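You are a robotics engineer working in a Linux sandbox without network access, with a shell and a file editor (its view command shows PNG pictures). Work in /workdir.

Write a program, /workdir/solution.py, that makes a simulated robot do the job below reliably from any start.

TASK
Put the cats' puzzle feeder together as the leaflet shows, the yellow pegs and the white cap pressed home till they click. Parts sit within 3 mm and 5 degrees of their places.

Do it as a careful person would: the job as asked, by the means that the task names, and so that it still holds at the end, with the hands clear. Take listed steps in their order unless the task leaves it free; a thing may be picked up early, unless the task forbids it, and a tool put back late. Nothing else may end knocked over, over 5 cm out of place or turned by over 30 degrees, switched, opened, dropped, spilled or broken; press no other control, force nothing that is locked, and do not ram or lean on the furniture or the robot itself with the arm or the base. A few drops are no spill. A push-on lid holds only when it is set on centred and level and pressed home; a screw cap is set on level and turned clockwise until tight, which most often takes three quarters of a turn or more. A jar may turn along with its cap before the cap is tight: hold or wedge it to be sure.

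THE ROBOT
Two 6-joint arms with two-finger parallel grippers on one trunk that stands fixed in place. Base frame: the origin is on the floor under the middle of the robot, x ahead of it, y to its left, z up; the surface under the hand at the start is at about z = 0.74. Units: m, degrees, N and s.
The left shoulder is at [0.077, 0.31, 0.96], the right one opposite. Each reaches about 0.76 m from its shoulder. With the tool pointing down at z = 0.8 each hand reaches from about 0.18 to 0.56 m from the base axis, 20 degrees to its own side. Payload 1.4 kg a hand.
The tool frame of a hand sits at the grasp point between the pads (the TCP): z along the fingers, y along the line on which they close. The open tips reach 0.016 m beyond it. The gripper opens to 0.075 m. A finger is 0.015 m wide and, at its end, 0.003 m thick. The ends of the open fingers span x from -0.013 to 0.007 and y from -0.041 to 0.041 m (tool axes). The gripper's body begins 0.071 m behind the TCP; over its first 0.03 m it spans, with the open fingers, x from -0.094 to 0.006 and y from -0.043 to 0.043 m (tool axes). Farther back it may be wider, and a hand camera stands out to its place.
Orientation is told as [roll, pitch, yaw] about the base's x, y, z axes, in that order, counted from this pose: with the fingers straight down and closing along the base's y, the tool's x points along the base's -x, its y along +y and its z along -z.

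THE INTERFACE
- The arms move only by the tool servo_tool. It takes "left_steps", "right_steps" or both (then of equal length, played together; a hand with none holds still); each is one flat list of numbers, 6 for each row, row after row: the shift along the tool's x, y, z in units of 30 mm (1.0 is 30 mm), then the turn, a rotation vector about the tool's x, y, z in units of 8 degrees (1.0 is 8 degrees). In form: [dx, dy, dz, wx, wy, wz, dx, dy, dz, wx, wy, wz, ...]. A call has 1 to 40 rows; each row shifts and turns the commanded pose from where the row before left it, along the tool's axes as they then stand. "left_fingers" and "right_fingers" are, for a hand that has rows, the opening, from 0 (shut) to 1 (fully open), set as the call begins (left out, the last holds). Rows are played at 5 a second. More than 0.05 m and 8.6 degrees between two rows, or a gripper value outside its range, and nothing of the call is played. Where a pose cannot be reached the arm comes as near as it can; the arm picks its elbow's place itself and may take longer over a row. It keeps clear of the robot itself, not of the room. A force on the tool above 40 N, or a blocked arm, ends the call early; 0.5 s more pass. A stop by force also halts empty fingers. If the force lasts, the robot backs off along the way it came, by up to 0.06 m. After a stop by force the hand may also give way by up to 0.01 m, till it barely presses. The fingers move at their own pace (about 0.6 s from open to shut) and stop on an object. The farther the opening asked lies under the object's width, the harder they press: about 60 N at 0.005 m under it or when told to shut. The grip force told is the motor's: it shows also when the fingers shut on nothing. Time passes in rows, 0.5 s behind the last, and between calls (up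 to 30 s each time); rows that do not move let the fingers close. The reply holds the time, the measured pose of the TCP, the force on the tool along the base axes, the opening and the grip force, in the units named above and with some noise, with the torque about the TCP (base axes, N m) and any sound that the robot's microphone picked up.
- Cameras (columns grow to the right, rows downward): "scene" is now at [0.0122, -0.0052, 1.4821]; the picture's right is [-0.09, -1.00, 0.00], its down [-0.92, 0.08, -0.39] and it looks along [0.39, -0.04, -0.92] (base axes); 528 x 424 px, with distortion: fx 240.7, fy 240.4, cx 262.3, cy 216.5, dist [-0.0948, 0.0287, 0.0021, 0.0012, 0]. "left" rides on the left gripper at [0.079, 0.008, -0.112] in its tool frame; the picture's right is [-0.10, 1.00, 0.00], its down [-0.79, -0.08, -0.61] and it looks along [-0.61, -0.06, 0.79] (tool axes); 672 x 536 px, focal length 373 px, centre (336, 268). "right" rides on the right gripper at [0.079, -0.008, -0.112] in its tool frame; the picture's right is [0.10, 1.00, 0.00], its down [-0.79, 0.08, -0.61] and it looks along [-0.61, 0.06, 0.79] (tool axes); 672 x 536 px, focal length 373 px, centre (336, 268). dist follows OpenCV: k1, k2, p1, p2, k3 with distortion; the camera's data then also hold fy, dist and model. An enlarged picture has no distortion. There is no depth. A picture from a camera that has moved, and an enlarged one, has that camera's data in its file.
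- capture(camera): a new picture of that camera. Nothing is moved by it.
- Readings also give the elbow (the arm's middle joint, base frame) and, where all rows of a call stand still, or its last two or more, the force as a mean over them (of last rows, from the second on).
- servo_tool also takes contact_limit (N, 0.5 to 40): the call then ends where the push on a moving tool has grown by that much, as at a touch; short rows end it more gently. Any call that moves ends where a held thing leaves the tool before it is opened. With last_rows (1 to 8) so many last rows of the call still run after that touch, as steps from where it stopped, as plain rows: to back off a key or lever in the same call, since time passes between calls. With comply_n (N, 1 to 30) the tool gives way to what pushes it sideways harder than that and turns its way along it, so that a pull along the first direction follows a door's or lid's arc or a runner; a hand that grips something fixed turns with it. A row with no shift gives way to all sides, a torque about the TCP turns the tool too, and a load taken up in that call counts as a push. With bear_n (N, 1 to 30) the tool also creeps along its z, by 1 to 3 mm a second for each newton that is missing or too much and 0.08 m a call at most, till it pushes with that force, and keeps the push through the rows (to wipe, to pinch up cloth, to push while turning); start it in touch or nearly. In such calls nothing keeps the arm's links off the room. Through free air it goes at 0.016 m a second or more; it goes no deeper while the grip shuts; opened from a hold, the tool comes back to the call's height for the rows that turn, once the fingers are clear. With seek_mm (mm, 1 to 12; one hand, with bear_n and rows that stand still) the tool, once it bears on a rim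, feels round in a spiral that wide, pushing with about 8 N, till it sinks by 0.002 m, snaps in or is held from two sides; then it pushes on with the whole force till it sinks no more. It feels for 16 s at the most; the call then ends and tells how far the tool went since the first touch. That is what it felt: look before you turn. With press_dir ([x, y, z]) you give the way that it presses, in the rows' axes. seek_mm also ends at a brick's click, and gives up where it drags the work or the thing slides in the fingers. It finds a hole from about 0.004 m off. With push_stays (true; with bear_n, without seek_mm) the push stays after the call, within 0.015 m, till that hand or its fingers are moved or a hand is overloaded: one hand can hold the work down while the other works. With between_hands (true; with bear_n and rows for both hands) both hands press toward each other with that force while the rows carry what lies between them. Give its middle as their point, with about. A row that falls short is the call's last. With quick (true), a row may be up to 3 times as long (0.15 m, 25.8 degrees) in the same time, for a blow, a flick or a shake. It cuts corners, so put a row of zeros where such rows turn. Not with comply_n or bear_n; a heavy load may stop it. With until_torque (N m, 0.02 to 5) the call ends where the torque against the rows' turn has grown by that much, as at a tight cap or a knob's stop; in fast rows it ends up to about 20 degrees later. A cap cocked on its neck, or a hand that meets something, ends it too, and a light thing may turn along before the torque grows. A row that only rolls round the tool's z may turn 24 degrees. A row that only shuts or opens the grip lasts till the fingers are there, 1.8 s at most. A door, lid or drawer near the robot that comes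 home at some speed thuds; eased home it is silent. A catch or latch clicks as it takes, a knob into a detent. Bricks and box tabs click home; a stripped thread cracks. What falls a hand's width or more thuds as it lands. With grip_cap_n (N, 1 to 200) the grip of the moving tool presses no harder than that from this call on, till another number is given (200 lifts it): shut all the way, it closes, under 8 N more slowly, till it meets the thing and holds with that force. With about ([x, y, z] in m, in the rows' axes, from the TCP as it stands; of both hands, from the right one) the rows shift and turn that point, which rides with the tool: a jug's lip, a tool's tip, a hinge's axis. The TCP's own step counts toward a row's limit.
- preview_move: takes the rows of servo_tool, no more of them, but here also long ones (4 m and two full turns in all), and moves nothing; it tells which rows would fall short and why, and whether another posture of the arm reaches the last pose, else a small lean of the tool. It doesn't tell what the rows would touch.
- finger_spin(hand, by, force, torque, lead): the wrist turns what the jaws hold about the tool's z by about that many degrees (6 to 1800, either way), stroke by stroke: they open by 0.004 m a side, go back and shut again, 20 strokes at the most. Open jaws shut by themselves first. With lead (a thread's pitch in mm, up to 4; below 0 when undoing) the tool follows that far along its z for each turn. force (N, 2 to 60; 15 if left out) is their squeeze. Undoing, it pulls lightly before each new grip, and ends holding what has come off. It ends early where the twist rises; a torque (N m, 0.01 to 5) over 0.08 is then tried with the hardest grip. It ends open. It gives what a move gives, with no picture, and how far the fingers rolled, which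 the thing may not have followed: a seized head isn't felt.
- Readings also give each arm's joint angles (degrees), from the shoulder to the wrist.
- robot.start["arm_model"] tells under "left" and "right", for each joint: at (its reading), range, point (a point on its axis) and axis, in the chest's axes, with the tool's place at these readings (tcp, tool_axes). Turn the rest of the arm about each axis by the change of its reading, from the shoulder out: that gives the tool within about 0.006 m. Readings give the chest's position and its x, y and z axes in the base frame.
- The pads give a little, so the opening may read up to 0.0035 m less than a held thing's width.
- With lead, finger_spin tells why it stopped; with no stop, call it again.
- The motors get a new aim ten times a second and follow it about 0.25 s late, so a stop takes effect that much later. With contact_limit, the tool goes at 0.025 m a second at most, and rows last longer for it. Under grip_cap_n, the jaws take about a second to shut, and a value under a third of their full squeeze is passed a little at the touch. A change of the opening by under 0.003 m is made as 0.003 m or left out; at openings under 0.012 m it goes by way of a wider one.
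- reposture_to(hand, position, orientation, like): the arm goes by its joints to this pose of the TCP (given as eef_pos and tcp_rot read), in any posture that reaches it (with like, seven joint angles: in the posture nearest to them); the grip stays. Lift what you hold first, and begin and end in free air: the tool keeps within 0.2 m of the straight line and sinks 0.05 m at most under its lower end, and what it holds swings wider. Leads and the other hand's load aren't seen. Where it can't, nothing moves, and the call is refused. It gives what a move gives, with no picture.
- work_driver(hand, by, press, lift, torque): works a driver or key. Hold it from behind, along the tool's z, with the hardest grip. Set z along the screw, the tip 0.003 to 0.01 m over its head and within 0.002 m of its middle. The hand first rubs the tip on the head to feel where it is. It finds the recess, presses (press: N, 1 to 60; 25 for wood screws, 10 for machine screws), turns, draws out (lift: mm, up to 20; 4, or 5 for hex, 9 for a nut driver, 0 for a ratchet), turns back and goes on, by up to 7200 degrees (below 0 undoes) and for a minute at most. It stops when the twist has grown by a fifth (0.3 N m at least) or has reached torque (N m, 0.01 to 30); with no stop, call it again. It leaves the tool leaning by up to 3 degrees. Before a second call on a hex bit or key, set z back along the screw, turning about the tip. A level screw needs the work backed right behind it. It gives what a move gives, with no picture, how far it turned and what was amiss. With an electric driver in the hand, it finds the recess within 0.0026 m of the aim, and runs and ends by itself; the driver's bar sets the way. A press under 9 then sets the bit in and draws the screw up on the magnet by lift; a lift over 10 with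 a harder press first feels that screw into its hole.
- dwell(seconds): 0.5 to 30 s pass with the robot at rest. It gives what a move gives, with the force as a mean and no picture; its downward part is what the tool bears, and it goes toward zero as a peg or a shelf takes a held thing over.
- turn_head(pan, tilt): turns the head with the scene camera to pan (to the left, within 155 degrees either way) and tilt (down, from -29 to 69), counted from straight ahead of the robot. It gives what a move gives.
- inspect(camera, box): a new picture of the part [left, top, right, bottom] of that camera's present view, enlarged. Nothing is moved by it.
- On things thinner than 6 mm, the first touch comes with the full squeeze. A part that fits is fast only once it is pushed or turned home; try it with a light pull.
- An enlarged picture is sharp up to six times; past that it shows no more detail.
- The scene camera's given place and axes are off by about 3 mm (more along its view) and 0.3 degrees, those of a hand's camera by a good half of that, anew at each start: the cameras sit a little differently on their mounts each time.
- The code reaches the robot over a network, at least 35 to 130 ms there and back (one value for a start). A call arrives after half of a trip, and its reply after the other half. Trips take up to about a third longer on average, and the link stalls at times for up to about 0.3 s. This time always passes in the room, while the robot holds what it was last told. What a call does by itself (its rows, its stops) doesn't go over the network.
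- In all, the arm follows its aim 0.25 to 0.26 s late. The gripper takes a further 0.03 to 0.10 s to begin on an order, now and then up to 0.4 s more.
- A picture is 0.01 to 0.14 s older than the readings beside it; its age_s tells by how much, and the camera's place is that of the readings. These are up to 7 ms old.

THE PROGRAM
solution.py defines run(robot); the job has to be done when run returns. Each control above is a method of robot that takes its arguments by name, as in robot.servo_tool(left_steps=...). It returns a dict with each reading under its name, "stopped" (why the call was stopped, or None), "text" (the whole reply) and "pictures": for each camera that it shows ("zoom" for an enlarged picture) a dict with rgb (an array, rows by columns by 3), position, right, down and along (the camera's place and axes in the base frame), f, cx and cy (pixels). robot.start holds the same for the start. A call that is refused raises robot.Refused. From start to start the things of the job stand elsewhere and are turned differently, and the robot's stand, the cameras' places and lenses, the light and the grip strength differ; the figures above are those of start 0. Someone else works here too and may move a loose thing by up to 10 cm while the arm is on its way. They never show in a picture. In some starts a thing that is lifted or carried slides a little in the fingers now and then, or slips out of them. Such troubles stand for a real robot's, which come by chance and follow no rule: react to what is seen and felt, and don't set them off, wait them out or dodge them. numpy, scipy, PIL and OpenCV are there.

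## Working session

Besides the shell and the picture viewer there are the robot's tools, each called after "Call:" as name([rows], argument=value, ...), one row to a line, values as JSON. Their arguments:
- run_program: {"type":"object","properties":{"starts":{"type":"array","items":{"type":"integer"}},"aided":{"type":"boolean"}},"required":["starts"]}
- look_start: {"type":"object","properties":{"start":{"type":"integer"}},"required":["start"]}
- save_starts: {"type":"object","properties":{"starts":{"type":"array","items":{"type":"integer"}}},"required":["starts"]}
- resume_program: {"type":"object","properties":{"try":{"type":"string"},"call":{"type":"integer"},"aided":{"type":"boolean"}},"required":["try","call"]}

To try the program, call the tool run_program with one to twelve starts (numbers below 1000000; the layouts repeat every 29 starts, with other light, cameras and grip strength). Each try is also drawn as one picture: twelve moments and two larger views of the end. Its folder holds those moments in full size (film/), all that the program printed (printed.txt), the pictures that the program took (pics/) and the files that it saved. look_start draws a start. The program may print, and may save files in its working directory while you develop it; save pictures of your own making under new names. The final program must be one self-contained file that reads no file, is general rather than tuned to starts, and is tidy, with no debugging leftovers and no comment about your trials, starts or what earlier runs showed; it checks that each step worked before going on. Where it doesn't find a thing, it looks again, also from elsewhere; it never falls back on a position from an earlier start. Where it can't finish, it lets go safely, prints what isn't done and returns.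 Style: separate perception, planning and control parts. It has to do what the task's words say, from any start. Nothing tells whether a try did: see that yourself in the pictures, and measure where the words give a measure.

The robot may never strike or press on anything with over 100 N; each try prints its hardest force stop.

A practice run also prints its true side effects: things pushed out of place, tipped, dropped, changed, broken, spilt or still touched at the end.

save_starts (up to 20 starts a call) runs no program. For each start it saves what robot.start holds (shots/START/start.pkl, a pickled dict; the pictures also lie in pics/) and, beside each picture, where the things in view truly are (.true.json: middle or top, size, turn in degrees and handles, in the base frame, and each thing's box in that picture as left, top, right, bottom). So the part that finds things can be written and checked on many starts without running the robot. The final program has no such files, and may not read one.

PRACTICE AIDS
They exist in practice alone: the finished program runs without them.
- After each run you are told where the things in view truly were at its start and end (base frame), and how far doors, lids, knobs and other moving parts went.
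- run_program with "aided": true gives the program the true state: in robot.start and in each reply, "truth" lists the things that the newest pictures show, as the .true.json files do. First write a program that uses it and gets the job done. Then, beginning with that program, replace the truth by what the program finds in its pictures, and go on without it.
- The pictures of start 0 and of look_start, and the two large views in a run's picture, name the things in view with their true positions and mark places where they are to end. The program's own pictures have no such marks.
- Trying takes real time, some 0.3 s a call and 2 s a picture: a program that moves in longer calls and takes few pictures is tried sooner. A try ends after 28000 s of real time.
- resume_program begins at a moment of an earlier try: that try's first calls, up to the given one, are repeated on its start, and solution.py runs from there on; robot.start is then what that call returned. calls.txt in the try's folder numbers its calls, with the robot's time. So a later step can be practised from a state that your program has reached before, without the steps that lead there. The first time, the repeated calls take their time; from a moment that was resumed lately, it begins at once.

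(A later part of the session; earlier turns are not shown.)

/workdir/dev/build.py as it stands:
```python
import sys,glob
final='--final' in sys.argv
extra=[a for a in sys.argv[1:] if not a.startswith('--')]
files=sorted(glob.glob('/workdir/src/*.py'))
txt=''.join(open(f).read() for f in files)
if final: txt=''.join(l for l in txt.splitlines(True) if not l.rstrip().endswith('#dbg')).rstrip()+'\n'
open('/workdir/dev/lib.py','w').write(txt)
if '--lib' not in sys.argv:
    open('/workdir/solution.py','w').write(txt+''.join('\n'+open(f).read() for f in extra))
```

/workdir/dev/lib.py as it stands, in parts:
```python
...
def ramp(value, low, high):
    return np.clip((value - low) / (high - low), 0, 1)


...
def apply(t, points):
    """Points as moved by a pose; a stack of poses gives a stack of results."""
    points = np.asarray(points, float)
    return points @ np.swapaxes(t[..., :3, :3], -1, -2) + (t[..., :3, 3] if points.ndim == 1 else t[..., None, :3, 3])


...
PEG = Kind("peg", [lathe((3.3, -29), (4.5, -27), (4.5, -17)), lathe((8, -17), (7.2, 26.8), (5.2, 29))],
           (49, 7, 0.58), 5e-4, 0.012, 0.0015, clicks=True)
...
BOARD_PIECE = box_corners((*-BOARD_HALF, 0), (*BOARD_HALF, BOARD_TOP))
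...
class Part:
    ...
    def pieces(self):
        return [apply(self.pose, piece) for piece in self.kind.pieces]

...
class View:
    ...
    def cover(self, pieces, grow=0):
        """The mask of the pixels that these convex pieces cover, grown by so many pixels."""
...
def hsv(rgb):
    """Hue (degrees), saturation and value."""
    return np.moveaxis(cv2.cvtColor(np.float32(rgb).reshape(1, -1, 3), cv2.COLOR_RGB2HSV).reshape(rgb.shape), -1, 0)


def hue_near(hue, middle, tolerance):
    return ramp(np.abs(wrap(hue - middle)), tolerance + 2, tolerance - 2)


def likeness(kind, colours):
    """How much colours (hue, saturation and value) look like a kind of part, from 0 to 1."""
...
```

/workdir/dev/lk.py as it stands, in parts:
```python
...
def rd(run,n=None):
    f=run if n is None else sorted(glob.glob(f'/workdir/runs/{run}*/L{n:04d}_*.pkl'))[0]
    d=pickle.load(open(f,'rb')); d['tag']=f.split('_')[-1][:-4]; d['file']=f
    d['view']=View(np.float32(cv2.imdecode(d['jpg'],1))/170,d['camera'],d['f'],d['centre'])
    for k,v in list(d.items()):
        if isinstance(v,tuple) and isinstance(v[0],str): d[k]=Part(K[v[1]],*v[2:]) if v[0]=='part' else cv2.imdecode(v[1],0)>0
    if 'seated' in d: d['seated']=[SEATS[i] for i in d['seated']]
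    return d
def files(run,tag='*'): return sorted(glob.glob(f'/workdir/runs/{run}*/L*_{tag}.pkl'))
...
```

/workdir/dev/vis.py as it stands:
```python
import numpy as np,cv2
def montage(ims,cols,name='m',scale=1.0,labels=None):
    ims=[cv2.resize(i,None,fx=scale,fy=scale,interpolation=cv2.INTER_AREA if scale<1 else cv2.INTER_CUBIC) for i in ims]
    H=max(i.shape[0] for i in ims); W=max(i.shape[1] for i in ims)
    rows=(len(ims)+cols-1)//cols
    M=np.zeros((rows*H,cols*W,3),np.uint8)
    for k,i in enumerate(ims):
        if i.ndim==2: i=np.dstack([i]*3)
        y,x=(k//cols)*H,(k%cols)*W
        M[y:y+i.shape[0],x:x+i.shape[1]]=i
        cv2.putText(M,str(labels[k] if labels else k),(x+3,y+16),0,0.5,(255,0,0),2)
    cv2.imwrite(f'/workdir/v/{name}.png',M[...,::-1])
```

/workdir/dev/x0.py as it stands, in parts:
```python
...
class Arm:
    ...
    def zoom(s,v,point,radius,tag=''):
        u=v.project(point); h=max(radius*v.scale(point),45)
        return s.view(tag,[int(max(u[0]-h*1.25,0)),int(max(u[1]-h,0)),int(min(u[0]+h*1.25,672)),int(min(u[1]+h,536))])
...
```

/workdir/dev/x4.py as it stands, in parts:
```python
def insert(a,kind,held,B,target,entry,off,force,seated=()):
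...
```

```bash
cd /workdir && grep -E "SETBACK|landed|finish|PICK|ONWARD|DRAG|END|!|press" runs/014_start7/log.txt | cut -c1-170 | head -120
```

```text
42 DRAG left r0.40 tilt0 spin-34 lean-0 m32 21.30 [337.1 -30.3] 111.82
60 PICK cup [464.0 299.8 763.8] t 0.40 merit -0.02 left r0.40 tilt20 spin-5 lean-2 m44 (0, 0, 8, 0, 9, 0, 8, 20, 0) w46+14 scoop0
69 ONWARD Seating -0.06 left r0.54 tilt20 spin6 lean2 m17 [362.7 -145.0 785.3]
79   press 4 5 False z 45.43
81 landed cup foot-entry [0.8 0.4 -14.0] miss [-7.7 12.2 0.0] tilt 0.30
82   press 8 8 False z 44.29
89 finish cup [-0.2 1.1 0.2] 0.32 0.95
98 PICK cup [612.6 248.8 763.8] t 0.57 merit -0.08 left r0.55 tilt30 spin10 lean5 m24 (0, 0, 8, 0, 9, 0, 8, 30, 0) w46+14 scoop0
107 ONWARD Seating -0.71 left r0.45 tilt30 spin61 lean27 m36 [322.5 -65.5 782.0]
116   press 4 5 False z 43.88
118 landed cup foot-entry [0.3 0.9 -12.4] miss [-17.8 0.6 0.0] tilt 0.38
119   press 8 8 False z 42.85
126 finish cup [-0.4 -0.0 0.1] 0.38 0.93
135 PICK cup [460.6 189.9 762.7] t 17.46 merit -0.09 left r0.41 tilt14 spin-60 lean-9 m39 (0, 0, 8, 0, 9, 0, 8, 30, 0) w46+14 scoop0
145 ONWARD Seating -0.30 left r0.36 tilt29 spin66 lean27 m48 [284.9 15.8 783.4]
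154     ! ["left hand out of reach, approached as far as the arm can: row 2 (row 2: the arm would meet the robot's body; short by 0.004 m and 0.0 degrees)"] None
155     ! ["left hand out of reach, approached as far as the arm can: row 1 (row 1: the arm would meet the robot's body; short by 0.006 m and 0.0 degrees)"] None
156     ! ["left hand out of reach, approached as far as the arm can: row 1 (row 1: the arm would meet the robot's body; short by 0.0 m and 0.0 degrees)"] None
156   press 4 5 False z 66.71
158 landed cup foot-entry [-2.6 1.2 9.6] miss [10.6 2.7 0.0] tilt 0.45
166     ! ["left hand out of reach, approached as far as the arm can: row 3 (row 3: the arm would meet the robot's body; short by 0.006 m and 0.0 degrees)"] None
167     ! ["left hand out of reach, approached as far as the arm can: row 1 (row 1: the arm would meet the robot's body; short by 0.007 m and 0.0 degrees)"] None
168     ! ["left hand out of reach, approached as far as the arm can: row 1 (row 1: the arm would meet the robot's body; short by 0.0 m and 0.0 degrees)"] None
168   press 4 5 False z 69.15
170 landed cup foot-entry [-0.3 -0.5 11.5] miss [15.7 1.4 0.0] tilt 0.29
171     ! ["left hand out of reach, approached as far as the arm can: row 1 (row 1: the arm would meet the robot's body; short by 0.0 m and 0.0 degrees)"] None
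171   press 8 8 False z 67.76
181     ! ["left hand out of reach, approached as far as the arm can: row 3 (row 3: the arm would meet the robot's body; short by 0.005 m and 0.0 degrees)"] None
182     ! ["left hand out of reach, approached as far as the arm can: row 1 (row 1: the arm would meet the robot's body; short by 0.007 m and 0.0 degrees)"] None
183     ! ["left hand out of reach, approached as far as the arm can: row 1 (row 1: the arm would meet the robot's body; short by 0.0 m and 0.0 degrees)"] None
183   press 4 5 False z 69.29
185 landed cup foot-entry [-2.7 0.9 11.3] miss [13.2 2.8 0.0] tilt 0.26
193     ! ["left hand out of reach, approached as far as the arm can: row 3 (row 3: the arm would meet the robot's body; short by 0.004 m and 0.0 degrees)"] None
194     ! ["left hand out of reach, approached as far as the arm can: row 1 (row 1: the arm would meet the robot's body; short by 0.007 m and 0.0 degrees)"] None
195     ! ["left hand out of reach, approached as far as the arm can: row 1 (row 1: the arm would meet the robot's body; short by 0.0 m and 0.0 degrees)"] None
195   press 4 5 False z 69.58
197 landed cup foot-entry [-4.0 -0.5 11.3] miss [11.9 1.4 0.0] tilt 0.42
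205     ! ["left hand out of reach, approached as far as the arm can: row 3 (row 3: the arm would meet the robot's body; short by 0.005 m and 0.0 degrees)"] None
206     ! ["left hand out of reach, approached as far as the arm can: row 1 (row 1: the arm would meet the robot's body; short by 0.008 m and 0.0 degrees)"] None
207     ! ["left hand out of reach, approached as far as the arm can: row 1 (row 1: the arm would meet the robot's body; short by 0.0 m and 0.0 degrees)"] None
207   press 4 5 False z 69.61
209 landed cup foot-entry [-5.1 -1.8 10.9] miss [10.2 0.0 0.0] tilt 0.33
218     ! ["left hand out of reach, approached as far as the arm can: row 1 (row 1: the arm would meet the robot's body; short by 0.007 m and 0.0 degrees)"] None
219     ! ["left hand out of reach, approached as far as the arm can: row 1 (row 1: the arm would meet the robot's body; short by 0.0 m and 0.0 degrees)"] None
219   press 4 5 False z 70.24
221 landed cup foot-entry [-8.4 -1.7 10.8] miss [6.9 -2.5 0.0] tilt 0.28
229     ! ["left hand out of reach, approached as far as the arm can: row 2 (row 2: the arm would meet the robot's body; short by 0.004 m and 0.0 degrees)"] None
230     ! ["left hand out of reach, approached as far as the arm can: row 1 (row 1: the arm would meet the robot's body; short by 0.006 m and 0.0 degrees)"] None
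231     ! ["left hand out of reach, approached as far as the arm can: row 1 (row 1: the arm would meet the robot's body; short by 0.0 m and 0.0 degrees)"] None
231   press 4 5 False z 70.48
233 landed cup foot-entry [-9.4 -0.8 10.6] miss [5.7 -1.5 0.0] tilt 0.41
241     ! ["left hand out of reach, approached as far as the arm can: row 3 (row 3: the arm would meet the robot's body; short by 0.004 m and 0.0 degrees)"] None
242     ! ["left hand out of reach, approached as far as the arm can: row 1 (row 1: the arm would meet the robot's body; short by 0.005 m and 0.0 degrees)"] None
243     ! ["left hand out of reach, approached as far as the arm can: row 1 (row 1: the arm would meet the robot's body; short by 0.0 m and 0.0 degrees)"] None
243   press 4 5 False z 70.86
245 landed cup foot-entry [-10.5 -1.9 10.5] miss [4.5 -2.6 0.0] tilt 0.39
246 SETBACK the cup doesn't go in
250   press 2 3 False z 30.54
263 PICK cup [320.0 224.3 758.1] t 0.54 merit -0.00 left r0.27 tilt10 spin-4 lean-0 m41 (0, 0, 8, 0, 9, 0, 8, 10, 0) w46+14 scoop0
272 ONWARD Seating -0.02 left r0.36 tilt10 spin-3 lean-1 m43 [287.2 16.9 784.5]
281   press 4 5 False z 44.35
283 landed cup foot-entry [0.8 0.1 -14.3] miss [-4.7 9.5 0.0] tilt 0.49
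284   press 8 8 False z 43.57
291 finish cup [-0.2 1.0 -0.0] 0.20 0.94
300 PICK lid [500.8 422.8 754.9] t 1.17 merit -0.02 left r0.45 tilt21 spin5 lean3 m36 (0, 0, 7, 0, 9, 0, 9, 20, 0) w15+14 scoop0
309 ONWARD Seating -0.06 left r0.54 tilt20 spin0 lean1 m16 [362.5 -144.5 808.8]
318   press 4 5 False z 76.09
320 landed lid foot-entry [6.6 -5.1 -1.0] miss [6.0 -4.2 0.0] tilt 1.84
331   press 4 5 False z 69.51
333 landed lid foot-entry [0.8 -2.1 -7.8] miss [-3.6 5.3 0.0] tilt 0.83
334   press 8 6 False z 69.21
341 finish lid [0.9 -0.2 -0.4] 1.42 0.96
350 PICK lid [306.4 383.4 755.1] t 0.92 merit -0.00 left r0.26 tilt11 spin0 lean0 m37 (0, 0, 7, 0, 9, 0, 9, 10, 0) w15+14 scoop0
359 ONWARD Seating -0.00 left r0.45 tilt11 spin-6 lean-1 m28 [325.4 -64.2 809.0]
369   press 4 5 False z 68.81
371 landed lid foot-entry [1.8 -1.9 -7.8] miss [-0.7 3.6 0.0] tilt 0.36
372   press 8 6 False z 68.53
379 finish lid [0.6 -0.7 -0.6] 1.26 0.96
388 PICK lid [579.8 400.3 754.8] t 1.19 merit -0.03 left r0.53 tilt21 spin-7 lean-2 m22 (0, 0, 7, 0, 9, 0, 9, 20, 0) w15+14 scoop0
392 SETBACK the lid has moved
403 PICK lid [549.2 444.0 754.8] t 1.59 merit -0.03 left r0.51 tilt21 spin2 lean2 m27 (0, 0, 7, 0, 9, 0, 9, 20, 0) w15+14 scoop0
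412 ONWARD Seating -0.07 left r0.36 tilt21 spin11 lean5 m49 [285.2 18.1 809.4]
422   press 4 5 False z 69.55
424 landed lid foot-entry [1.4 -0.6 -7.5] miss [-4.7 5.2 0.0] tilt 0.81
425   press 8 6 False z 69.45
432 finish lid [0.9 -0.3 -0.9] 1.15 0.95
441 PICK tunnel [617.1 -424.4 776.9] t 0.55 merit -0.07 right r0.57 tilt30 spin16 lean9 m20 (0, 0, -3, 9, 0, 0, 8, 30, 0) w53+14 scoop0
452 ONWARD Seating -0.21 right r0.44 tilt30 spin0 lean2 m44 [460.3 -113.0 786.4]
461   press 4 5 False z 47.28
463 landed tunnel foot-entry [1.1 -0.3 -11.2] miss [-13.4 -8.6 0.0] tilt 0.76
464   press 8 8 False z 47.20
471 finish tunnel [0.3 -0.4 0.0] 0.19 0.90
481 PICK peg [502.9 -347.2 777.1] t 4.45 merit -0.01 right r0.44 tilt14 spin-12 lean-5 m32 (0, 0, 17, 0, 9, 0, 10, 10, 0) w15+14 scoop0
490 ONWARD Seating -0.00 right r0.47 tilt11 spin1 lean0 m23 [454.1 -36.3 806.6]
501   press 4 3 False z 74.93
503 landed peg foot-entry [1.2 1.3 -5.4] miss [-1.8 -1.2 0.0] tilt 0.65
504     ! ['heard: snap'] None
504   press 30 8 True z 63.97
509 finish peg [0.9 1.2 -3.1] 0.65 0.91
518 PICK peg [337.2 -381.6 747.7] t 93.19 merit -0.06 right r0.29 tilt13 spin59 lean11 m44 (0, 0, -9, 0, 9, 0, 10, -80, 0) w16+14 scoop0
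527 ONWARD Handover -1.15 right r0.43 tilt30 spin-91 lean26 m27 left r0.41 tilt55 spin77 lean-5 m29
553   press 4 3 False z 76.13
555 landed peg foot-entry [1.5 -1.5 -3.7] miss [3.0 -0.0 0.0] tilt 0.73
556   press 30 8 False z 74.20
568   press 4 3 False z 76.30
570 landed peg foot-entry [-1.9 1.7 -3.5] miss [-0.4 3.1 0.0] tilt 0.38
571   press 30 8 False z 74.16
583   press 4 3 False z 75.32
585 landed peg foot-entry [0.6 0.9 -5.0] miss [-1.8 -0.8 0.0] tilt 0.27
586   press 30 8 False z 67.74
597   press 4 3 False z 79.23
599 landed peg foot-entry [0.3 -2.2 -2.2] miss [-0.8 -2.9 0.0] tilt 1.30
610   press 4 3 False z 81.24
612 landed peg foot-entry [2.1 -1.9 -2.4] miss [0.9 -2.5 0.0] tilt 0.60
622   press 4 3 False z 81.50
624 landed peg foot-entry [0.7 0.5 -4.3] miss [-1.8 -0.5 0.0] tilt 2.13
625     ! ['heard: snap'] None
625   press 30 8 True z 71.96
630 finish peg [0.0 0.8 -2.4] 3.45 0.80
639 PICK peg [655.3 -487.3 747.5] t 90.38 merit -0.67 right r0.61 tilt40 spin18 lean14 m18 (0, 0, -9, 0, 9, 0, 13, 130, 0) w16+9 scoop0
```

```bash
cd /workdir && python3 -c "
from PIL import Image
import glob
for f in sorted(glob.glob('runs/002_start0/pics/*zoom.png')): print(f, Image.open(f).size)
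import sys; sys.path.insert(0,'dev')
from vis import *
ims=[np.array(Image.open(f).convert('RGB')) for f in sorted(glob.glob('runs/002_start0/pics/*zoom.png'))]
montage(ims,3,scale=.7)
"; grep -E "SETBACK|landed|finish|PICK|ONWARD|DRAG|END|!|press" runs/014_start7/log.txt | cut -c1-170 | tail -n +121
```

```text
runs/002_start0/pics/001_zoom.png (528, 425)
runs/002_start0/pics/002_zoom.png (528, 425)
runs/002_start0/pics/003_zoom.png (528, 425)
runs/002_start0/pics/004_zoom.png (528, 425)
runs/002_start0/pics/006_zoom.png (528, 425)
649 ONWARD Handover -1.07 right r0.37 tilt60 spin29 lean46 m36 left r0.37 tilt64 spin92 lean-56 m26
676   press 4 3 False z 76.06
678 landed peg foot-entry [-0.4 -1.5 -4.5] miss [-0.1 2.6 0.0] tilt 0.79
679   press 30 8 False z 68.29
685 SETBACK the left hand doesn't see the board where it was
690   press 2 3 False z 30.65
703 PICK peg [320.5 221.6 748.4] t 91.34 merit -0.07 right r0.57 tilt29 spin-4 lean-2 m19 (0, 0, -9, 0, 9, 0, 10, 120, 0) w16+14 scoop0
713 ONWARD Handover -1.06 right r0.42 tilt56 spin51 lean35 m41 left r0.41 tilt76 spin20 lean-51 m32
720 SETBACK the left hand doesn't see the peg where it was
727   press 2 3 False z 21.51
740 PICK peg [319.1 -495.2 748.0] t 91.24 merit -0.01 right r0.31 tilt19 spin8 lean3 m42 (0, 0, -9, 0, 9, 0, 10, 110, 0) w16+14 scoop0
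749 ONWARD Handover -1.07 right r0.42 tilt56 spin51 lean35 m41 left r0.41 tilt69 spin-31 lean-48 m34
777   press 4 3 False z 80.99
779 landed peg foot-entry [0.8 -0.8 -5.3] miss [-1.6 2.1 0.0] tilt 0.50
780   press 30 8 False z 73.42
792   press 4 3 False z 81.30
794 landed peg foot-entry [0.7 -0.8 -4.8] miss [-1.4 1.8 0.0] tilt 2.34
795     ! ['heard: snap'] None
795   press 30 8 True z 69.92
800 finish peg [1.4 -1.4 -3.0] 1.79 0.89
809 PICK peg [637.5 -363.9 753.7] t 92.02 merit -1.17 right r0.55 tilt28 spin18 lean9 m22 (0, 0, -26, 0, 9, 0, 12, 120, 0) w9+6 scoop0
818 ONWARD Handover -1.05 right r0.40 tilt60 spin31 lean52 m36 left r0.42 tilt64 spin12 lean-60 m28
846   press 4 3 False z 78.72
848 landed peg foot-entry [0.3 -0.3 -3.6] miss [-1.0 1.6 0.0] tilt 1.58
849   press 30 8 False z 71.28
860   press 4 3 False z 78.69
862 landed peg foot-entry [0.5 -0.5 -4.4] miss [-1.3 2.0 0.0] tilt 0.37
863   press 30 8 False z 71.34
874   press 4 3 False z 82.15
876 landed peg foot-entry [2.4 -1.7 -2.0] miss [1.7 -0.6 0.0] tilt 0.74
877   press 30 8 False z 80.29
888   press 4 3 False z 83.16
890 landed peg foot-entry [0.6 -2.3 -1.0] miss [0.2 -1.7 0.0] tilt 1.30
891   press 30 8 False z 81.44
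903   press 4 3 False z 81.34
905 landed peg foot-entry [0.3 -0.4 -4.2] miss [-1.4 2.1 0.0] tilt 0.32
906   press 30 8 False z 74.16
917   press 4 3 False z 85.39
919 landed peg foot-entry [2.0 -2.7 -1.7] miss [1.3 -1.8 0.0] tilt 0.52
930   press 4 3 False z 84.55
932 landed peg foot-entry [0.3 -0.4 -4.0] miss [-1.3 1.9 0.0] tilt 1.25
933   press 30 8 False z 77.29
944   press 4 3 False z 88.78
946 landed peg foot-entry [2.0 -1.4 -1.5] miss [1.2 -0.6 0.0] tilt 0.68
947   press 30 8 False z 86.76
949 SETBACK the peg doesn't go in
961 PICK peg [357.0 44.2 774.6] t 83.46 merit -0.16 right r0.46 tilt17 spin95 lean16 m23 (0, 0, -9, 0, 9, 0, 10, 100, 0) w16+14 scoop0
971 ONWARD Handover -1.24 right r0.37 tilt64 spin25 lean58 m30 left r0.38 tilt55 spin-44 lean-54 m34
1000   press 4 3 False z 86.53
1002 landed peg foot-entry [0.5 -0.4 -4.3] miss [-1.4 2.2 0.0] tilt 1.15
1003   press 30 8 False z 79.19
1014   press 4 3 False z 86.98
1016 landed peg foot-entry [0.2 -0.3 -3.7] miss [-1.4 1.9 0.0] tilt 1.71
1017   press 30 8 False z 79.18
1028   press 4 3 False z 89.46
1030 landed peg foot-entry [4.7 -3.2 -0.9] miss [4.2 -2.6 0.0] tilt 1.59
1041   press 4 3 False z 87.14
1043 landed peg foot-entry [0.4 -0.4 -3.9] miss [-1.4 1.9 0.0] tilt 1.08
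1044   press 30 8 False z 79.52
1055   press 4 3 False z 90.07
1057 landed peg foot-entry [1.9 -2.8 -1.3] miss [1.1 -2.1 0.0] tilt 0.90
1068   press 4 3 False z 88.38
1070 landed peg foot-entry [0.3 -0.2 -3.8] miss [-2.0 1.7 0.0] tilt 1.23
1071   press 30 8 False z 80.71
1082   press 4 3 False z 91.68
1084 landed peg foot-entry [2.4 -1.6 -1.2] miss [1.8 -0.8 0.0] tilt 0.97
1085   press 30 8 False z 89.95
1096   press 4 3 False z 89.84
1098 landed peg foot-entry [0.4 -0.3 -4.2] miss [-2.6 1.5 0.0] tilt 0.46
1099     ! ['heard: snap'] None
1099   press 30 8 True z 78.87
1104 finish peg [0.8 -0.6 -1.8] 1.19 0.91
1113 PICK spinner [523.1 -431.3 760.2] t 0.38 merit -0.01 right r0.48 tilt10 spin19 lean3 m21 (0, 0, 9, 0, 9, 0, 8, 10, 45) w22+14 scoop0
1122 ONWARD Seating -0.13 right r0.49 tilt9 spin-20 lean-3 m17 [351.4 97.3 796.3]
1132   press 4 5 False z 81.10
1134 landed spinner foot-entry [-0.9 -0.8 -15.8] miss [-10.6 -8.1 0.0] tilt 0.40
1135   press 8 17 False z 55.57
1142 finish spinner [-1.4 -1.1 -0.7] 0.16 0.87
1152 PICK cap [390.5 -406.9 749.5] t 2.88 merit -0.00 right r0.35 tilt13 spin-2 lean-2 m48 (0, 0, 2, 0, 9, 0, 9, 10, 0) w18+14 scoop0
1161 ONWARD Seating -0.02 right r0.49 tilt9 spin-11 lean-1 m16 [350.6 95.9 815.4]
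1171   press 4 3 False z 83.98
1173 landed cap foot-entry [1.8 1.4 -1.4] miss [0.9 0.4 0.0] tilt 2.49
1174   press 30 8 False z 82.00
1186   press 4 3 False z 76.72
1188 landed cap foot-entry [-1.8 -0.2 -9.2] miss [-3.7 -7.6 0.0] tilt 0.93
1189   press 30 8 False z 73.11
1201   press 4 3 False z 85.32
1203 landed cap foot-entry [0.7 0.9 -1.4] miss [0.6 -0.3 0.0] tilt 2.11
1204   press 30 8 False z 83.14
1216   press 4 3 False z 77.47
1218 landed cap foot-entry [-0.7 0.1 -9.7] miss [-6.1 -7.7 0.0] tilt 0.56
1219     ! ['heard: snap'] None
1219   press 30 8 True z 73.62
1224 finish cap [-2.2 -1.6 -0.2] 3.36 0.79
1233 END real 2184 cpu 136 sim 1256
```

View /workdir/v/m.png

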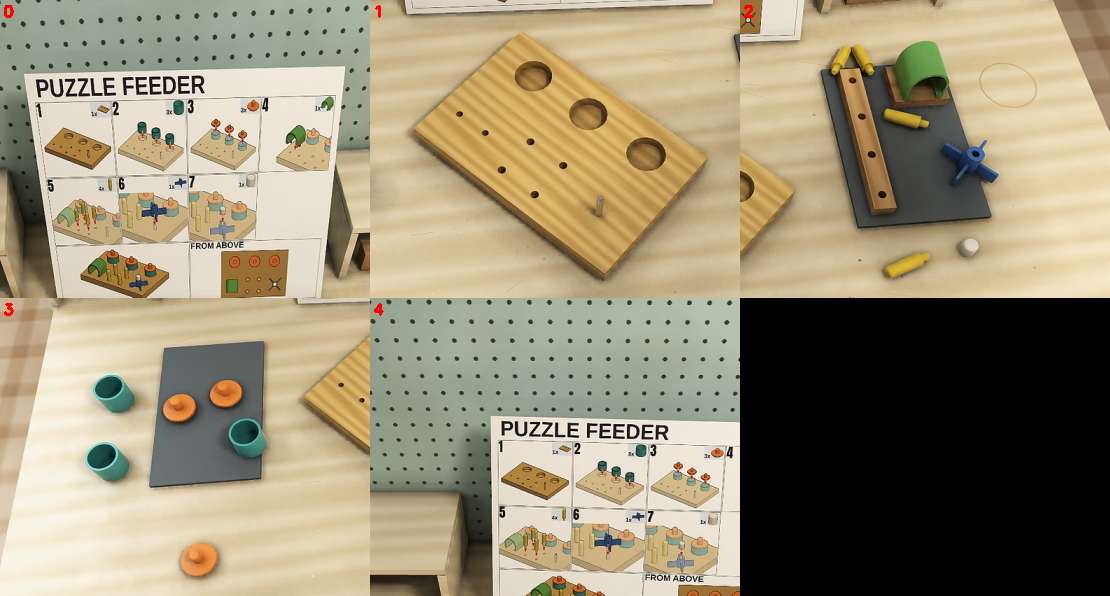

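```bash
cd /workdir && for r in 015_start7 016_start7 017_start7; do echo == $r; cut -c1-330 runs/$r/printed.txt | head -24; done; echo; head -c 1500 runs/018_start3/printed.txt
```

```text
== 015_start7
left [0.3813 0.0163 0.8208] [-1.4, -9.8, -48.4] [0.4, 0.2, 2.8]
30 8 t 898.4 [-0.3 -0.6 -8.1] [-0.2 -0.3  0. ] [-2.1, 1.9, 19.5] [0.22, 0.15, -0.04] ["left joints allow a turn about the tool's z of: [110.0, -130.0]"]
30 16 t 899.8 [-1.1  0.2 -9.4] [-0.2 -0.1 -0. ] [1.3, -0.6, 0.2] [0.07, 0.04, -0.02] ["left joints allow a turn about the tool's z of: [110.0, -130.0]", 'heard: snap', 'stops so far: 1, the hardest at 40 N', 'stopped in row 5 (left hand): the force on the tool passed its limit at 40 N (the readings are from after the stop); the 
time: 899.8
left_eef_pos: [0.3802, 0.0165, 0.8114]
left_tcp_rot: [-1.5, -10.0, -48.4]
left_force: [1.3, -0.6, 0.2]
left_mean force: [-3.34, 2.97, 22.6]
left_moment: [0.07, 0.04, -0.02]
left_grip_width: 0.0138
left_grip_force: 49.9
left_joint angles: [41.2, 42.5, 0.0, 84.4, 43.4, 87.3, -7.1]
left_elbow: [0.209, 0.1689, 1.1549]
right_eef_pos: [0.1522, -0.5527, 1.0144]
right_tcp_rot: [0.3, -9.9, -69.7]
right_force: [-0.1, -0.6, 1.5]
right_mean force: [0.52, -0.17, -0.42]
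right_moment: [0.02, -0.02, 0.0]
right_grip_width: 0.0237
right_grip_force: 0.0
right_joint angles: [-70.1, 0.2, 0.0, 95.7, 74.2, 89.6, -0.4]
right_elbow: [0.0669, -0.3189, 1.224]
left joints allow a turn about the tool's z of: [110.0, -130.0]
chest position: [0.0002, -0.0001, 0.96]
== 016_start7
left [0.3816 0.0165 0.8209] [-1.4, -9.8, -48.4] [-0.8, 0.1, 3.1]
bear t 900.8 [ -0.6  -0.9 -13.7] [-0.2 -0.2 -0. ] [-5.7, 4.8, 27.9] [-3.35, 2.84, 21.12] ['heard: snap']
dwell t 901.9 [ -0.6  -0.9 -13.7] [-0.2 -0.2 -0. ] [-5.3, 6.0, 28.4] [-5.95, 5.11, 28.31] []
== 017_start7
left [0.3816 0.0165 0.8209] [-1.4, -9.8, -48.4] [-0.8, 0.1, 3.1]
bear t 900.9 [ -0.6  -0.8 -13.6] [-0.2 -0.2 -0. ] [-6.1, 5.0, 27.7] 0.0138 ['heard: snap']
stay t 901.8 [ -0.6  -0.8 -13.6] [-0.2 -0.2 -0. ] [-5.8, 6.3, 28.4] 0.0138 []
open t 903.9 [-1.  -0.3 -9.9] [-0.3 -0.1  0.2] [-0.1, 1.0, 1.3] 0.0297 []
dwell t 905.5 [ -1.   -0.3 -10. ] [-0.3 -0.1  0.2] [-1.0, 0.1, 0.9] 0.0297 []
step t 906.3 [  2.8  -4.3 -38.1] [-0.9 -0.8  0.2] [-1.0, 0.5, 16.8] 0.0297 []
step t 907.1 [  3.   -3.9 -37.3] [-0.9 -0.8  0.2] [-0.6, -0.3, 10.4] 0.0297 []
step t 907.9 [  3.   -3.8 -36.7] [-1.  -0.9  0.2] [1.3, -2.2, 5.5] 0.0297 []
step t 908.6 [  3.   -3.5 -36.3] [-1.  -0.9 -0.1] [-2.5, 1.6, 2.7] 0.0297 []
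step t 909.4 [ -3.8   1.7 -35. ] [ 0.3  0.5 -0.2] [-2.1, 1.3, -1.1] 0.0297 []
step t 910.2 [ -2.3   0.6 -23.9] [ 0.   0.3 -0.2] [0.3, 0.0, -1.6] 0.0297 []
step t 911.0 [ -2.2   0.5 -14.5] [ 0.   0.3 -0.2] [0.3, -1.9, -0.8] 0.0297 []
step t 911.8 [-2.3 -0.2 -4.8] [ 0.   0.3 -0.3] [3.3, -4.3, -0.8] 0.0297 []
step t 912.6 [-1.8  1.   6.1] [ 0.   0.3 -0.2] [-1.2, 0.1, -1.1] 0.0297 []

left hand would fall short: row 33, 34, 35, 36 (row 33: the arm would meet the robot's body; short by 0.01 m and 0.0 degrees; no clear posture reaches the last pose from here; it does with the tool turned by [16.0, 25.0, -3.0] degrees about the base axes)
left hand would fall short: row 28, 29, 30, 31, 32, 33, 34, 35, 36 (row 28: the arm would meet the robot's body; short by 0.005 m and 0.0 degrees; another posture of the arm reaches the last pose)
left hand would fall short: row 25, 26, 27, 28, 29, 30, 31, 32, 33, 34, 35, 36 (row 25: the arm would meet the robot's body; short by 0.011 m and 0.0 degrees; no clear posture reaches the last pose from here)
```

```bash
cd /workdir && cat dev/body.py | head -60; cat dev/p1.py; cat dev/u1.py
```

```text
from lib import *
import re
out=pickle.load(open('/workdir/runs/018_start3/body.pkl','rb'))
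D=[]
for side,path,m,t in out:
    g=re.search(r'\(row (\d+): ([^;]*); short by ([\d.]+)',t)
    if not g: D.append((side,path,36,'ok',0)); continue
    D.append((side,path,int(g[1])-1,g[2],float(g[3])))
print(Counter(d[3] for d in D))
B=[d for d in D if 'body' in d[3] and d[2]>0]
rows=[]
for side,path,k,why,sh in B:
    T=shifted(path[k],sh*X)
    q,m=solve_arm(T,side); J=arm_frames(q,side)[0]
    cam=apply(T,np.vstack(WRIST_AND_CAMERA[1:])); body=apply(T,np.vstack([PALM,WRIST_AND_CAMERA[0]]))
    c=apply(T,(.086,0,-.123))
    rows.append((c[1]*SIDE[side],c[2],c[0],cam[:,0].min(),body[:,0].min(),T[0,3],T[1,3]*SIDE[side],T[2,3],J[4][0],J[4][1]*SIDE[side],J[4][2],J[3][0],J[3][2],q[5],m))
rows=np.array(rows); np.set_printoptions(linewidth=200,suppress=True,precision=3)
print('camy camz camx cammin bodymin | tcp | wrist xyz | j4 x z| spin margin')

from scipy.optimize import differential_evolution
P=np.vstack([surface_points([PALM]+WRIST_AND_CAMERA,0.03)]+finger_pieces(1,.0375)+finger_pieces(-1,.0375))
bT=[];fT=[]
for side,path,k,why,sh in D:
    flip=np.array([1,SIDE[side],1])
    if 'body' in why and k>0: bT.append(apply(shifted(path[k],sh*X),P)*flip)
    for j in range(k-2,max(k-14,-1),-3): fT.append(apply(path[j],P)*flip)
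bT=np.array(bT); fT=np.array(fT); print(bT.shape,fT.shape)
def clear(p,v):
    xa,ya,za,xb,rb,zb,xc,rc=v
    def sd(*d): d=np.stack(d,-1); return np.linalg.norm(np.maximum(d,0),axis=-1)+np.minimum(d.max(-1),0)
    A=sd(p[...,0]-xa,np.abs(p[...,1])-ya,p[...,2]-za)
    Bc=sd(np.hypot(p[...,0]-xb,np.abs(p[...,1])-.3)-rb,p[...,2]-zb)
    C=np.hypot(p[...,0]-xc,p[...,1])-rc
    return np.stack([A.min(-1),Bc.min(-1),C.min(-1)],-1)
def cost(v): return np.mean(np.minimum(np.abs(clear(bT,v).min(-1)),.03))+np.mean(np.minimum(np.maximum(-clear(fT,v).min(-1),0),.03))*3
r=differential_evolution(cost,[(0,.2),(.2,.7),(.7,1),(0,.1),(.02,.12),(.85,1.2),(-.1,.05),(0,.1)],seed=1,maxiter=50,popsize=10,tol=1e-3)
print(r.x,r.fun); c=clear(bT,r.x); print(np.sort(c.min(-1)*1000).round()); print(Counter(c.argmin(-1))); print(np.sort(clear(fT,r.x).min(-1))[:10])
for k in np.argsort(-c.min(-1))[:12]: print((c[k]*1000).round(),rows[k])
from lib import *
import lib,sys
K={k.name:k for k in KINDS}
def get(s):
    B,parts,trays,walls,table=pickle.load(open('/workdir/dev/scenes.pkl','rb'))[s]
    return Scene(B,[],[Part(K[n],p) for n,p in parts],trays,walls,table)
def desc(side,T):
    q,m=solve_arm(T,side); return f"{side[0]} tilt{angle_between(T[:3,2],-Z):.0f} spin{q[5]:.0f} lean{q[4]:.0f} m{m:.0f}"
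def simulate(sc,models={h:ArmModel(h) for h in SIDE},kinds=KINDS):
    for i in range(3):
        r0=remoteness(sc.board,[])
        if r0<.02: break
        t=time.time(); d=plan_drag(sc,models)
        if not d: print(' no drag',r0); break
        nb=d.motions[-1]@sc.board
        print(f" drag {r0:.3f}->{remoteness(nb,[]):.3f} {desc(d.side,d.tool)} w{d.width} to {nb[:2,3].round(2)} {heading(nb[:3,0]):.0f} merit{d.merit:.2f} {time.time()-t:.1f}s"); sc.board=nb
    n=0
    while (seat:=next_seat(sc)) and n<22:
        n+=1; t=time.time()
        if seat.kind not in kinds:
            sc.seated.append(seat); sc.loose.remove([p for p in sc.loose if p.kind is seat.kind][0]); continue
        pl,pick=choose_pick([Planner(sc,p,seat,models) for p in sc.loose if p.kind is seat.kind],[])
        if not pick:
            print(' NO PICK',seat.kind.name); sc.seated.append(seat); sc.loose.remove([p for p in sc.loose if p.kind is seat.kind][0]); continue
        held=gripped(pick.part,pick.tool,pick.grip); mv=pl.onward(pick.side,held,pick.grip.width)
        txt=f" {seat.kind.name} r{reach_to(pick.side,pick.part.position):.2f} t{pick.part.tilt:.0f} {pick.merit:.1f} {desc(pick.side,pick.tool)} w{pick.grip.width*1000:.0f}+{(pick.opening-pick.grip.width)*1000:.0f} | {type(mv).__name__} {mv.merit:.1f} "
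        if mv: txt+=desc(mv.side,mv.tool)
        if isinstance(mv,Handover) and mv:
            txt+=' / '+desc(mv.taking.side,mv.tool@mv.taking.tool); g=mv.taking.grip
            mv=pl.onward(mv.taking.side,Part(seat.kind,inverse(g.tool)),g.width); txt+=f" | {type(mv).__name__} {mv.merit:.1f} "+desc(mv.side,mv.tool)
        sc.loose.remove(pl.part)
        if isinstance(mv,PutDown) and mv:
            P=mv.tool@held.pose; k=seat.kind
            R=min(resting_turns(k),key=lambda R:turn_apart(k,pose(R),P)); p=Part(k,pose(R,P[:3,3])); p.pose=raised(p.pose,TABLE-p.skin()[:,2].min()); sc.loose.append(p); txt+=f" -> {p.position[:2].round(2)} t{angle_between(P[:3,2],Z):.0f}/{p.tilt:.0f}"
        else: sc.seated.append(seat)
        print(txt,f"{time.time()-t:.1f}s")
if __name__=='__main__':
    for s in map(int,sys.argv[1:]): print(s); simulate(get(s))
from lib import *; from vis import *
NAMES={'treat cup':CUP,'cup lid':LID,'paw tunnel':TUNNEL,'puzzle peg':PEG,'paddle spinner':SPINNER,'axle cap':CAP}
def read_pose(r,h):
    a=r[h+'_tcp_rot']; return pose(rot(Z,a[2])@rot(Y,a[1])@rot(X,a[0])@DOWN,r[h+'_eef_pos'])
def overview(pic):
    v=View.of(pic,camera_pose(pic)); P=plan_view(v,TABLE)[25:140,50:-50].reshape(-1,3)
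    return View.of(pic,camera_pose(pic),white_balance(P))
def overlay(v,groups):
    im=np.uint8(np.clip(v.rgb*255,0,255))
    for pcs in groups:
        for p in v.project(silhouette(v,pcs,3)[0]): cv2.circle(im,tuple(int(round(x)) for x in np.clip(p,-9,9999)),1,(255,0,0),-1)
    return im
def load(s): return pickle.load(open(f'/workdir/runs/006_start{s}/log.pkl','rb'))
def scene_of(s):
    L,tr=load(s); v=overview(stitch([l['pic'] for l in L if l['tag']=='tile']))
    B=find_board(v,[],v.cover([])); C=level_camera(v,B); v.camera=v.camera@C
    return v,survey(v,[]),tr,C
if __name__=='__main__':
  ims=[]; S={}
  for s in (1,2,3,4,7,10,13):
    t=time.time(); v,sc,tr,C=scene_of(s); B=sc.board; S[s]=sc
    T=[t for t in tr if t['name']=='puzzle board'][0]; off=B[:2,3]-T['centre'][:2]
    print(s,'board',np.round(off*1000,1),round(wrap(heading(B[:3,0])-T['yaw']),1),'C',np.round(twist_between(np.eye(4),C)*[1e3,1e3,1e3,57,57,57],1),len(sc.trays),len(sc.walls),len(sc.loose),round(time.time()-t,1))
    for p in sc.loose:
        t0=min([t for t in tr if NAMES.get(t['name']) is p.kind],key=lambda t:np.linalg.norm(p.position-t['centre']))
        e=(p.position-t0['centre']-np.r_[off,0])*1000
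        if np.abs(e).max()>5 or abs(p.tilt-t0["tilt"])>5 or p.score<.8 or p.kind is CAP: print('   ',p.kind.name,np.round(e,1),round(p.tilt),t0['tilt'],round(p.score,2))
    ims.append(overlay(v,[[p] for p in sc.supports()+sc.walls[1:]+[sc.table]]+[p.pieces() for p in sc.loose])[60:,200:1850])
  montage([ims[0],ims[5]],1)
  pickle.dump({s:(c.board,[(p.kind.name,p.pose) for p in c.loose],c.trays,c.walls,c.table) for s,c in S.items()},open('scenes.pkl','wb'))
def draw(view,edges,c,w,sc=2):
    u=view.project(c); o=u-w
    im=cv2.resize(cv2.getRectSubPix(np.uint8(np.clip(view.rgb*255,0,255)),(2*w+1,2*w+1),(float(u[0]),float(u[1]))),None,fx=sc,fy=sc,interpolation=cv2.INTER_CUBIC)
    for e in edges:
        for p,n,d,wt in zip(view.project(e.points),e.normals,e.offsets,e.weights):
            q=((p-o+.5)*sc-.5); cv2.circle(im,(int(round(q[0])),int(round(q[1]))),2,(0,255,0) if wt>.5 and abs(d)<1.3 else (255,0,0) if wt>.5 else (0,0,255),-1)
    return im
```

```bash
cd /workdir/dev && python3 build.py --lib && cat > c1.py <<'E'
from lk import *
def new(colours):
    hue,sat,val=colours
    return np.maximum(likeness(PEG,colours),hue_near(hue,44,8)*ramp(sat,.68,.76)*ramp(val,.03,.07))
ims=[]
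for run in ('014_start3','014_start1','014_start4','014_start7'):
    R=[];W=[]
    for f in files(run,'held')+files(run,'part')+files(run,'check'):
        d=rd(f); p=d['seen']
        if p.kind is not PEG: continue
        v=d['view']; m=(cv2.erode(np.uint8(v.cover(p.pieces())),np.ones((7,7)))>0)&~d['hidden']
        if m.sum()<200: continue
        c=hsv(v.rgb); R.append((likeness(PEG,c)[m].mean(),new(c)[m].mean(),p.score,f[-15:]))
    R.sort(); print(run,len(R),[(round(float(a),2),round(float(b),2),round(float(s),2),n[1:]) for a,b,s,n in R[:6]])
    for f in files(run,'board')[8:30:3]:
        d=rd(f); v=d['view']; m=v.cover([apply(d['seen'],BOARD_PIECE)])&~d['hidden']; c=hsv(v.rgb)
        W.append((likeness(PEG,c)[m].mean(),new(c)[m].mean()))
    print(' wood',np.round(np.max(W,0),3))
    d=rd(files(run,'survey')[0]); v=d['view']; c=hsv(v.rgb); ims.append(np.uint8(np.dstack([new(c),likeness(PEG,c),v.rgb[...,2]*.5])*255)[100:-100,300:-300])
montage(ims,2,scale=.5)
E
python3 c1.py; cd ..; grep -B1 -h "  grip" runs/014_start*/log.txt | grep "go" | awk '{print $2,$3,$4,$5,$6,$NF}' | head -70 | paste - - -
```

```text
014_start3 0 []
 wood [0.002 0.006]
014_start1 11 [(0.32, 0.9, 0.91, 'L0349_held.pkl'), (0.34, 0.81, 0.79, '0341_check.pkl'), (0.37, 0.66, 0.89, 'L0337_held.pkl'), (0.56, 0.95, 0.89, 'L0359_held.pkl'), (0.56, 0.89, 0.76, 'L0339_part.pkl'), (0.64, 0.94, 0.88, 'L0354_held.pkl')]
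 wood [0.002 0.005]
014_start4 239 [(0.1, 0.82, 0.92, 'L0844_held.pkl'), (0.17, 0.92, 0.75, '0836_check.pkl'), (0.21, 0.91, 0.87, 'L0483_held.pkl'), (0.21, 0.9, 0.88, 'L0562_held.pkl'), (0.22, 0.88, 0.89, 'L1524_held.pkl'), (0.23, 0.32, 0.23, '1226_check.pkl')]
 wood [0.002 0.004]
014_start7 126 [(0.04, 0.86, 0.69, '0758_check.pkl'), (0.05, 0.52, 0.88, 'L0766_held.pkl'), (0.06, 0.49, 0.86, 'L0653_held.pkl'), (0.07, 0.24, 0.73, 'L0823_held.pkl'), (0.12, 0.73, 0.91, 'L0989_held.pkl'), (0.14, 0.48, 0.86, 'L0718_held.pkl')]
 wood [0.001 0.005]
go l [0.0 0.4 -0.9 36.90	go l [-0.5 -1.1 18.1 60.30	go l [-0.4 1.2 -1.4 60.10
go l [0.9 -0.6 0.5 61.10	go l [0.8 0.6 0.8 29.40	go l [0.6 1.2 1.2 29.90
go l [-0.0 0.0 -0.1 29.90	go r [-0.2 0.1 -0.9 67.10	go r [1.2 0.1 -0.0 30.40
go l [-2.0 -0.9 -2.4 29.90	go r [-0.2 -1.1 -0.2 62.40	go l [-0.5 -0.6 0.6 30.20
go r [-0.2 -0.2 0.1 28.60	go l [-0.3 -0.7 -1.6 37.10	go l [0.4 0.2 0.7 60.30
go l [-0.4 -0.8 0.4 60.80	go l [0.8 -0.7 1.9 60.80	go l [-0.4 -0.6 -0.7 29.00
go l [-0.4 0.5 -0.5 29.30	go l [0.1 0.5 -0.3 61.90	go l [0.4 -0.8 1.6 59.00
go l [-1.0 0.7 0.0 59.70	go l [0.7 -0.8 1.0 60.90	go l [-0.0 -0.6 -2.1 60.70
go l [0.6 -1.1 0.7 28.70	go l [0.5 0.4 -0.1 29.20	go l [-0.6 -0.0 -1.2 29.40
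go r [0.7 -0.9 1.5 16.80	go l [-0.5 2.3 -1.3 68.70	go r [-0.2 -1.1 1.0 29.90
go l [0.6 1.1 -1.1 31.30	go l [1.0 0.7 1.9 29.40	go r [0.3 -0.6 1.3 30.30
go l [2.0 0.6 0.5 30.90	go r [0.6 0.3 1.8 30.30	go l [-1.4 0.3 0.5 32.10
go l [0.5 0.6 1.0 29.60	go l [-0.1 0.1 3.0 29.20	go r [1.4 -1.0 -0.4 29.90
go r [2.3 -0.3 5.2 29.10	go r [0.7 1.8 3.1 29.90	go l [0.3 0.2 0.7 30.40
go l [-1.0 0.8 0.6 29.10	go r [0.8 -0.2 2.1 26.20	go l [0.3 0.8 0.6 29.20
go l [1.4 -0.1 1.7 29.20	go r [0.7 1.9 1.7 30.10	go l [0.1 -0.3 1.2 36.90
go l [-0.2 -1.4 0.9 59.40	go l [-0.4 -0.3 -1.3 60.90	go l [-0.9 -0.3 -0.2 60.90
go l [-0.4 -1.3 -0.6 60.00	go l [-0.2 -0.8 0.7 28.50	go l [0.4 -0.9 -0.8 30.00
go l [-0.7 -0.5 -0.3 28.80	go r [0.5 -1.4 1.1 66.90	go r [0.8 -0.1 -0.4 29.40
go r [0.1 -0.3 2.7 30.00	go l [-0.9 0.5 -0.1 30.00	go r [0.9 -0.5 1.2 25.50
go l [-0.5 0.3 -0.7 30.00	go r [0.5 -1.1 4.5 30.60	go r [-1.1 -0.2 3.0 30.30
go l [2.8 -0.1 0.1 31.20	go r [-0.8 -0.1 -1.2 15.30	go l [-0.2 0.4 0.0 30.00
go r [-1.3 1.4 1.9 29.70	go l [-0.3 1.0 0.2 29.40	go r [0.3 -0.4 -0.0 35.70
go r [-0.4 0.6 -0.7 32.40		
```

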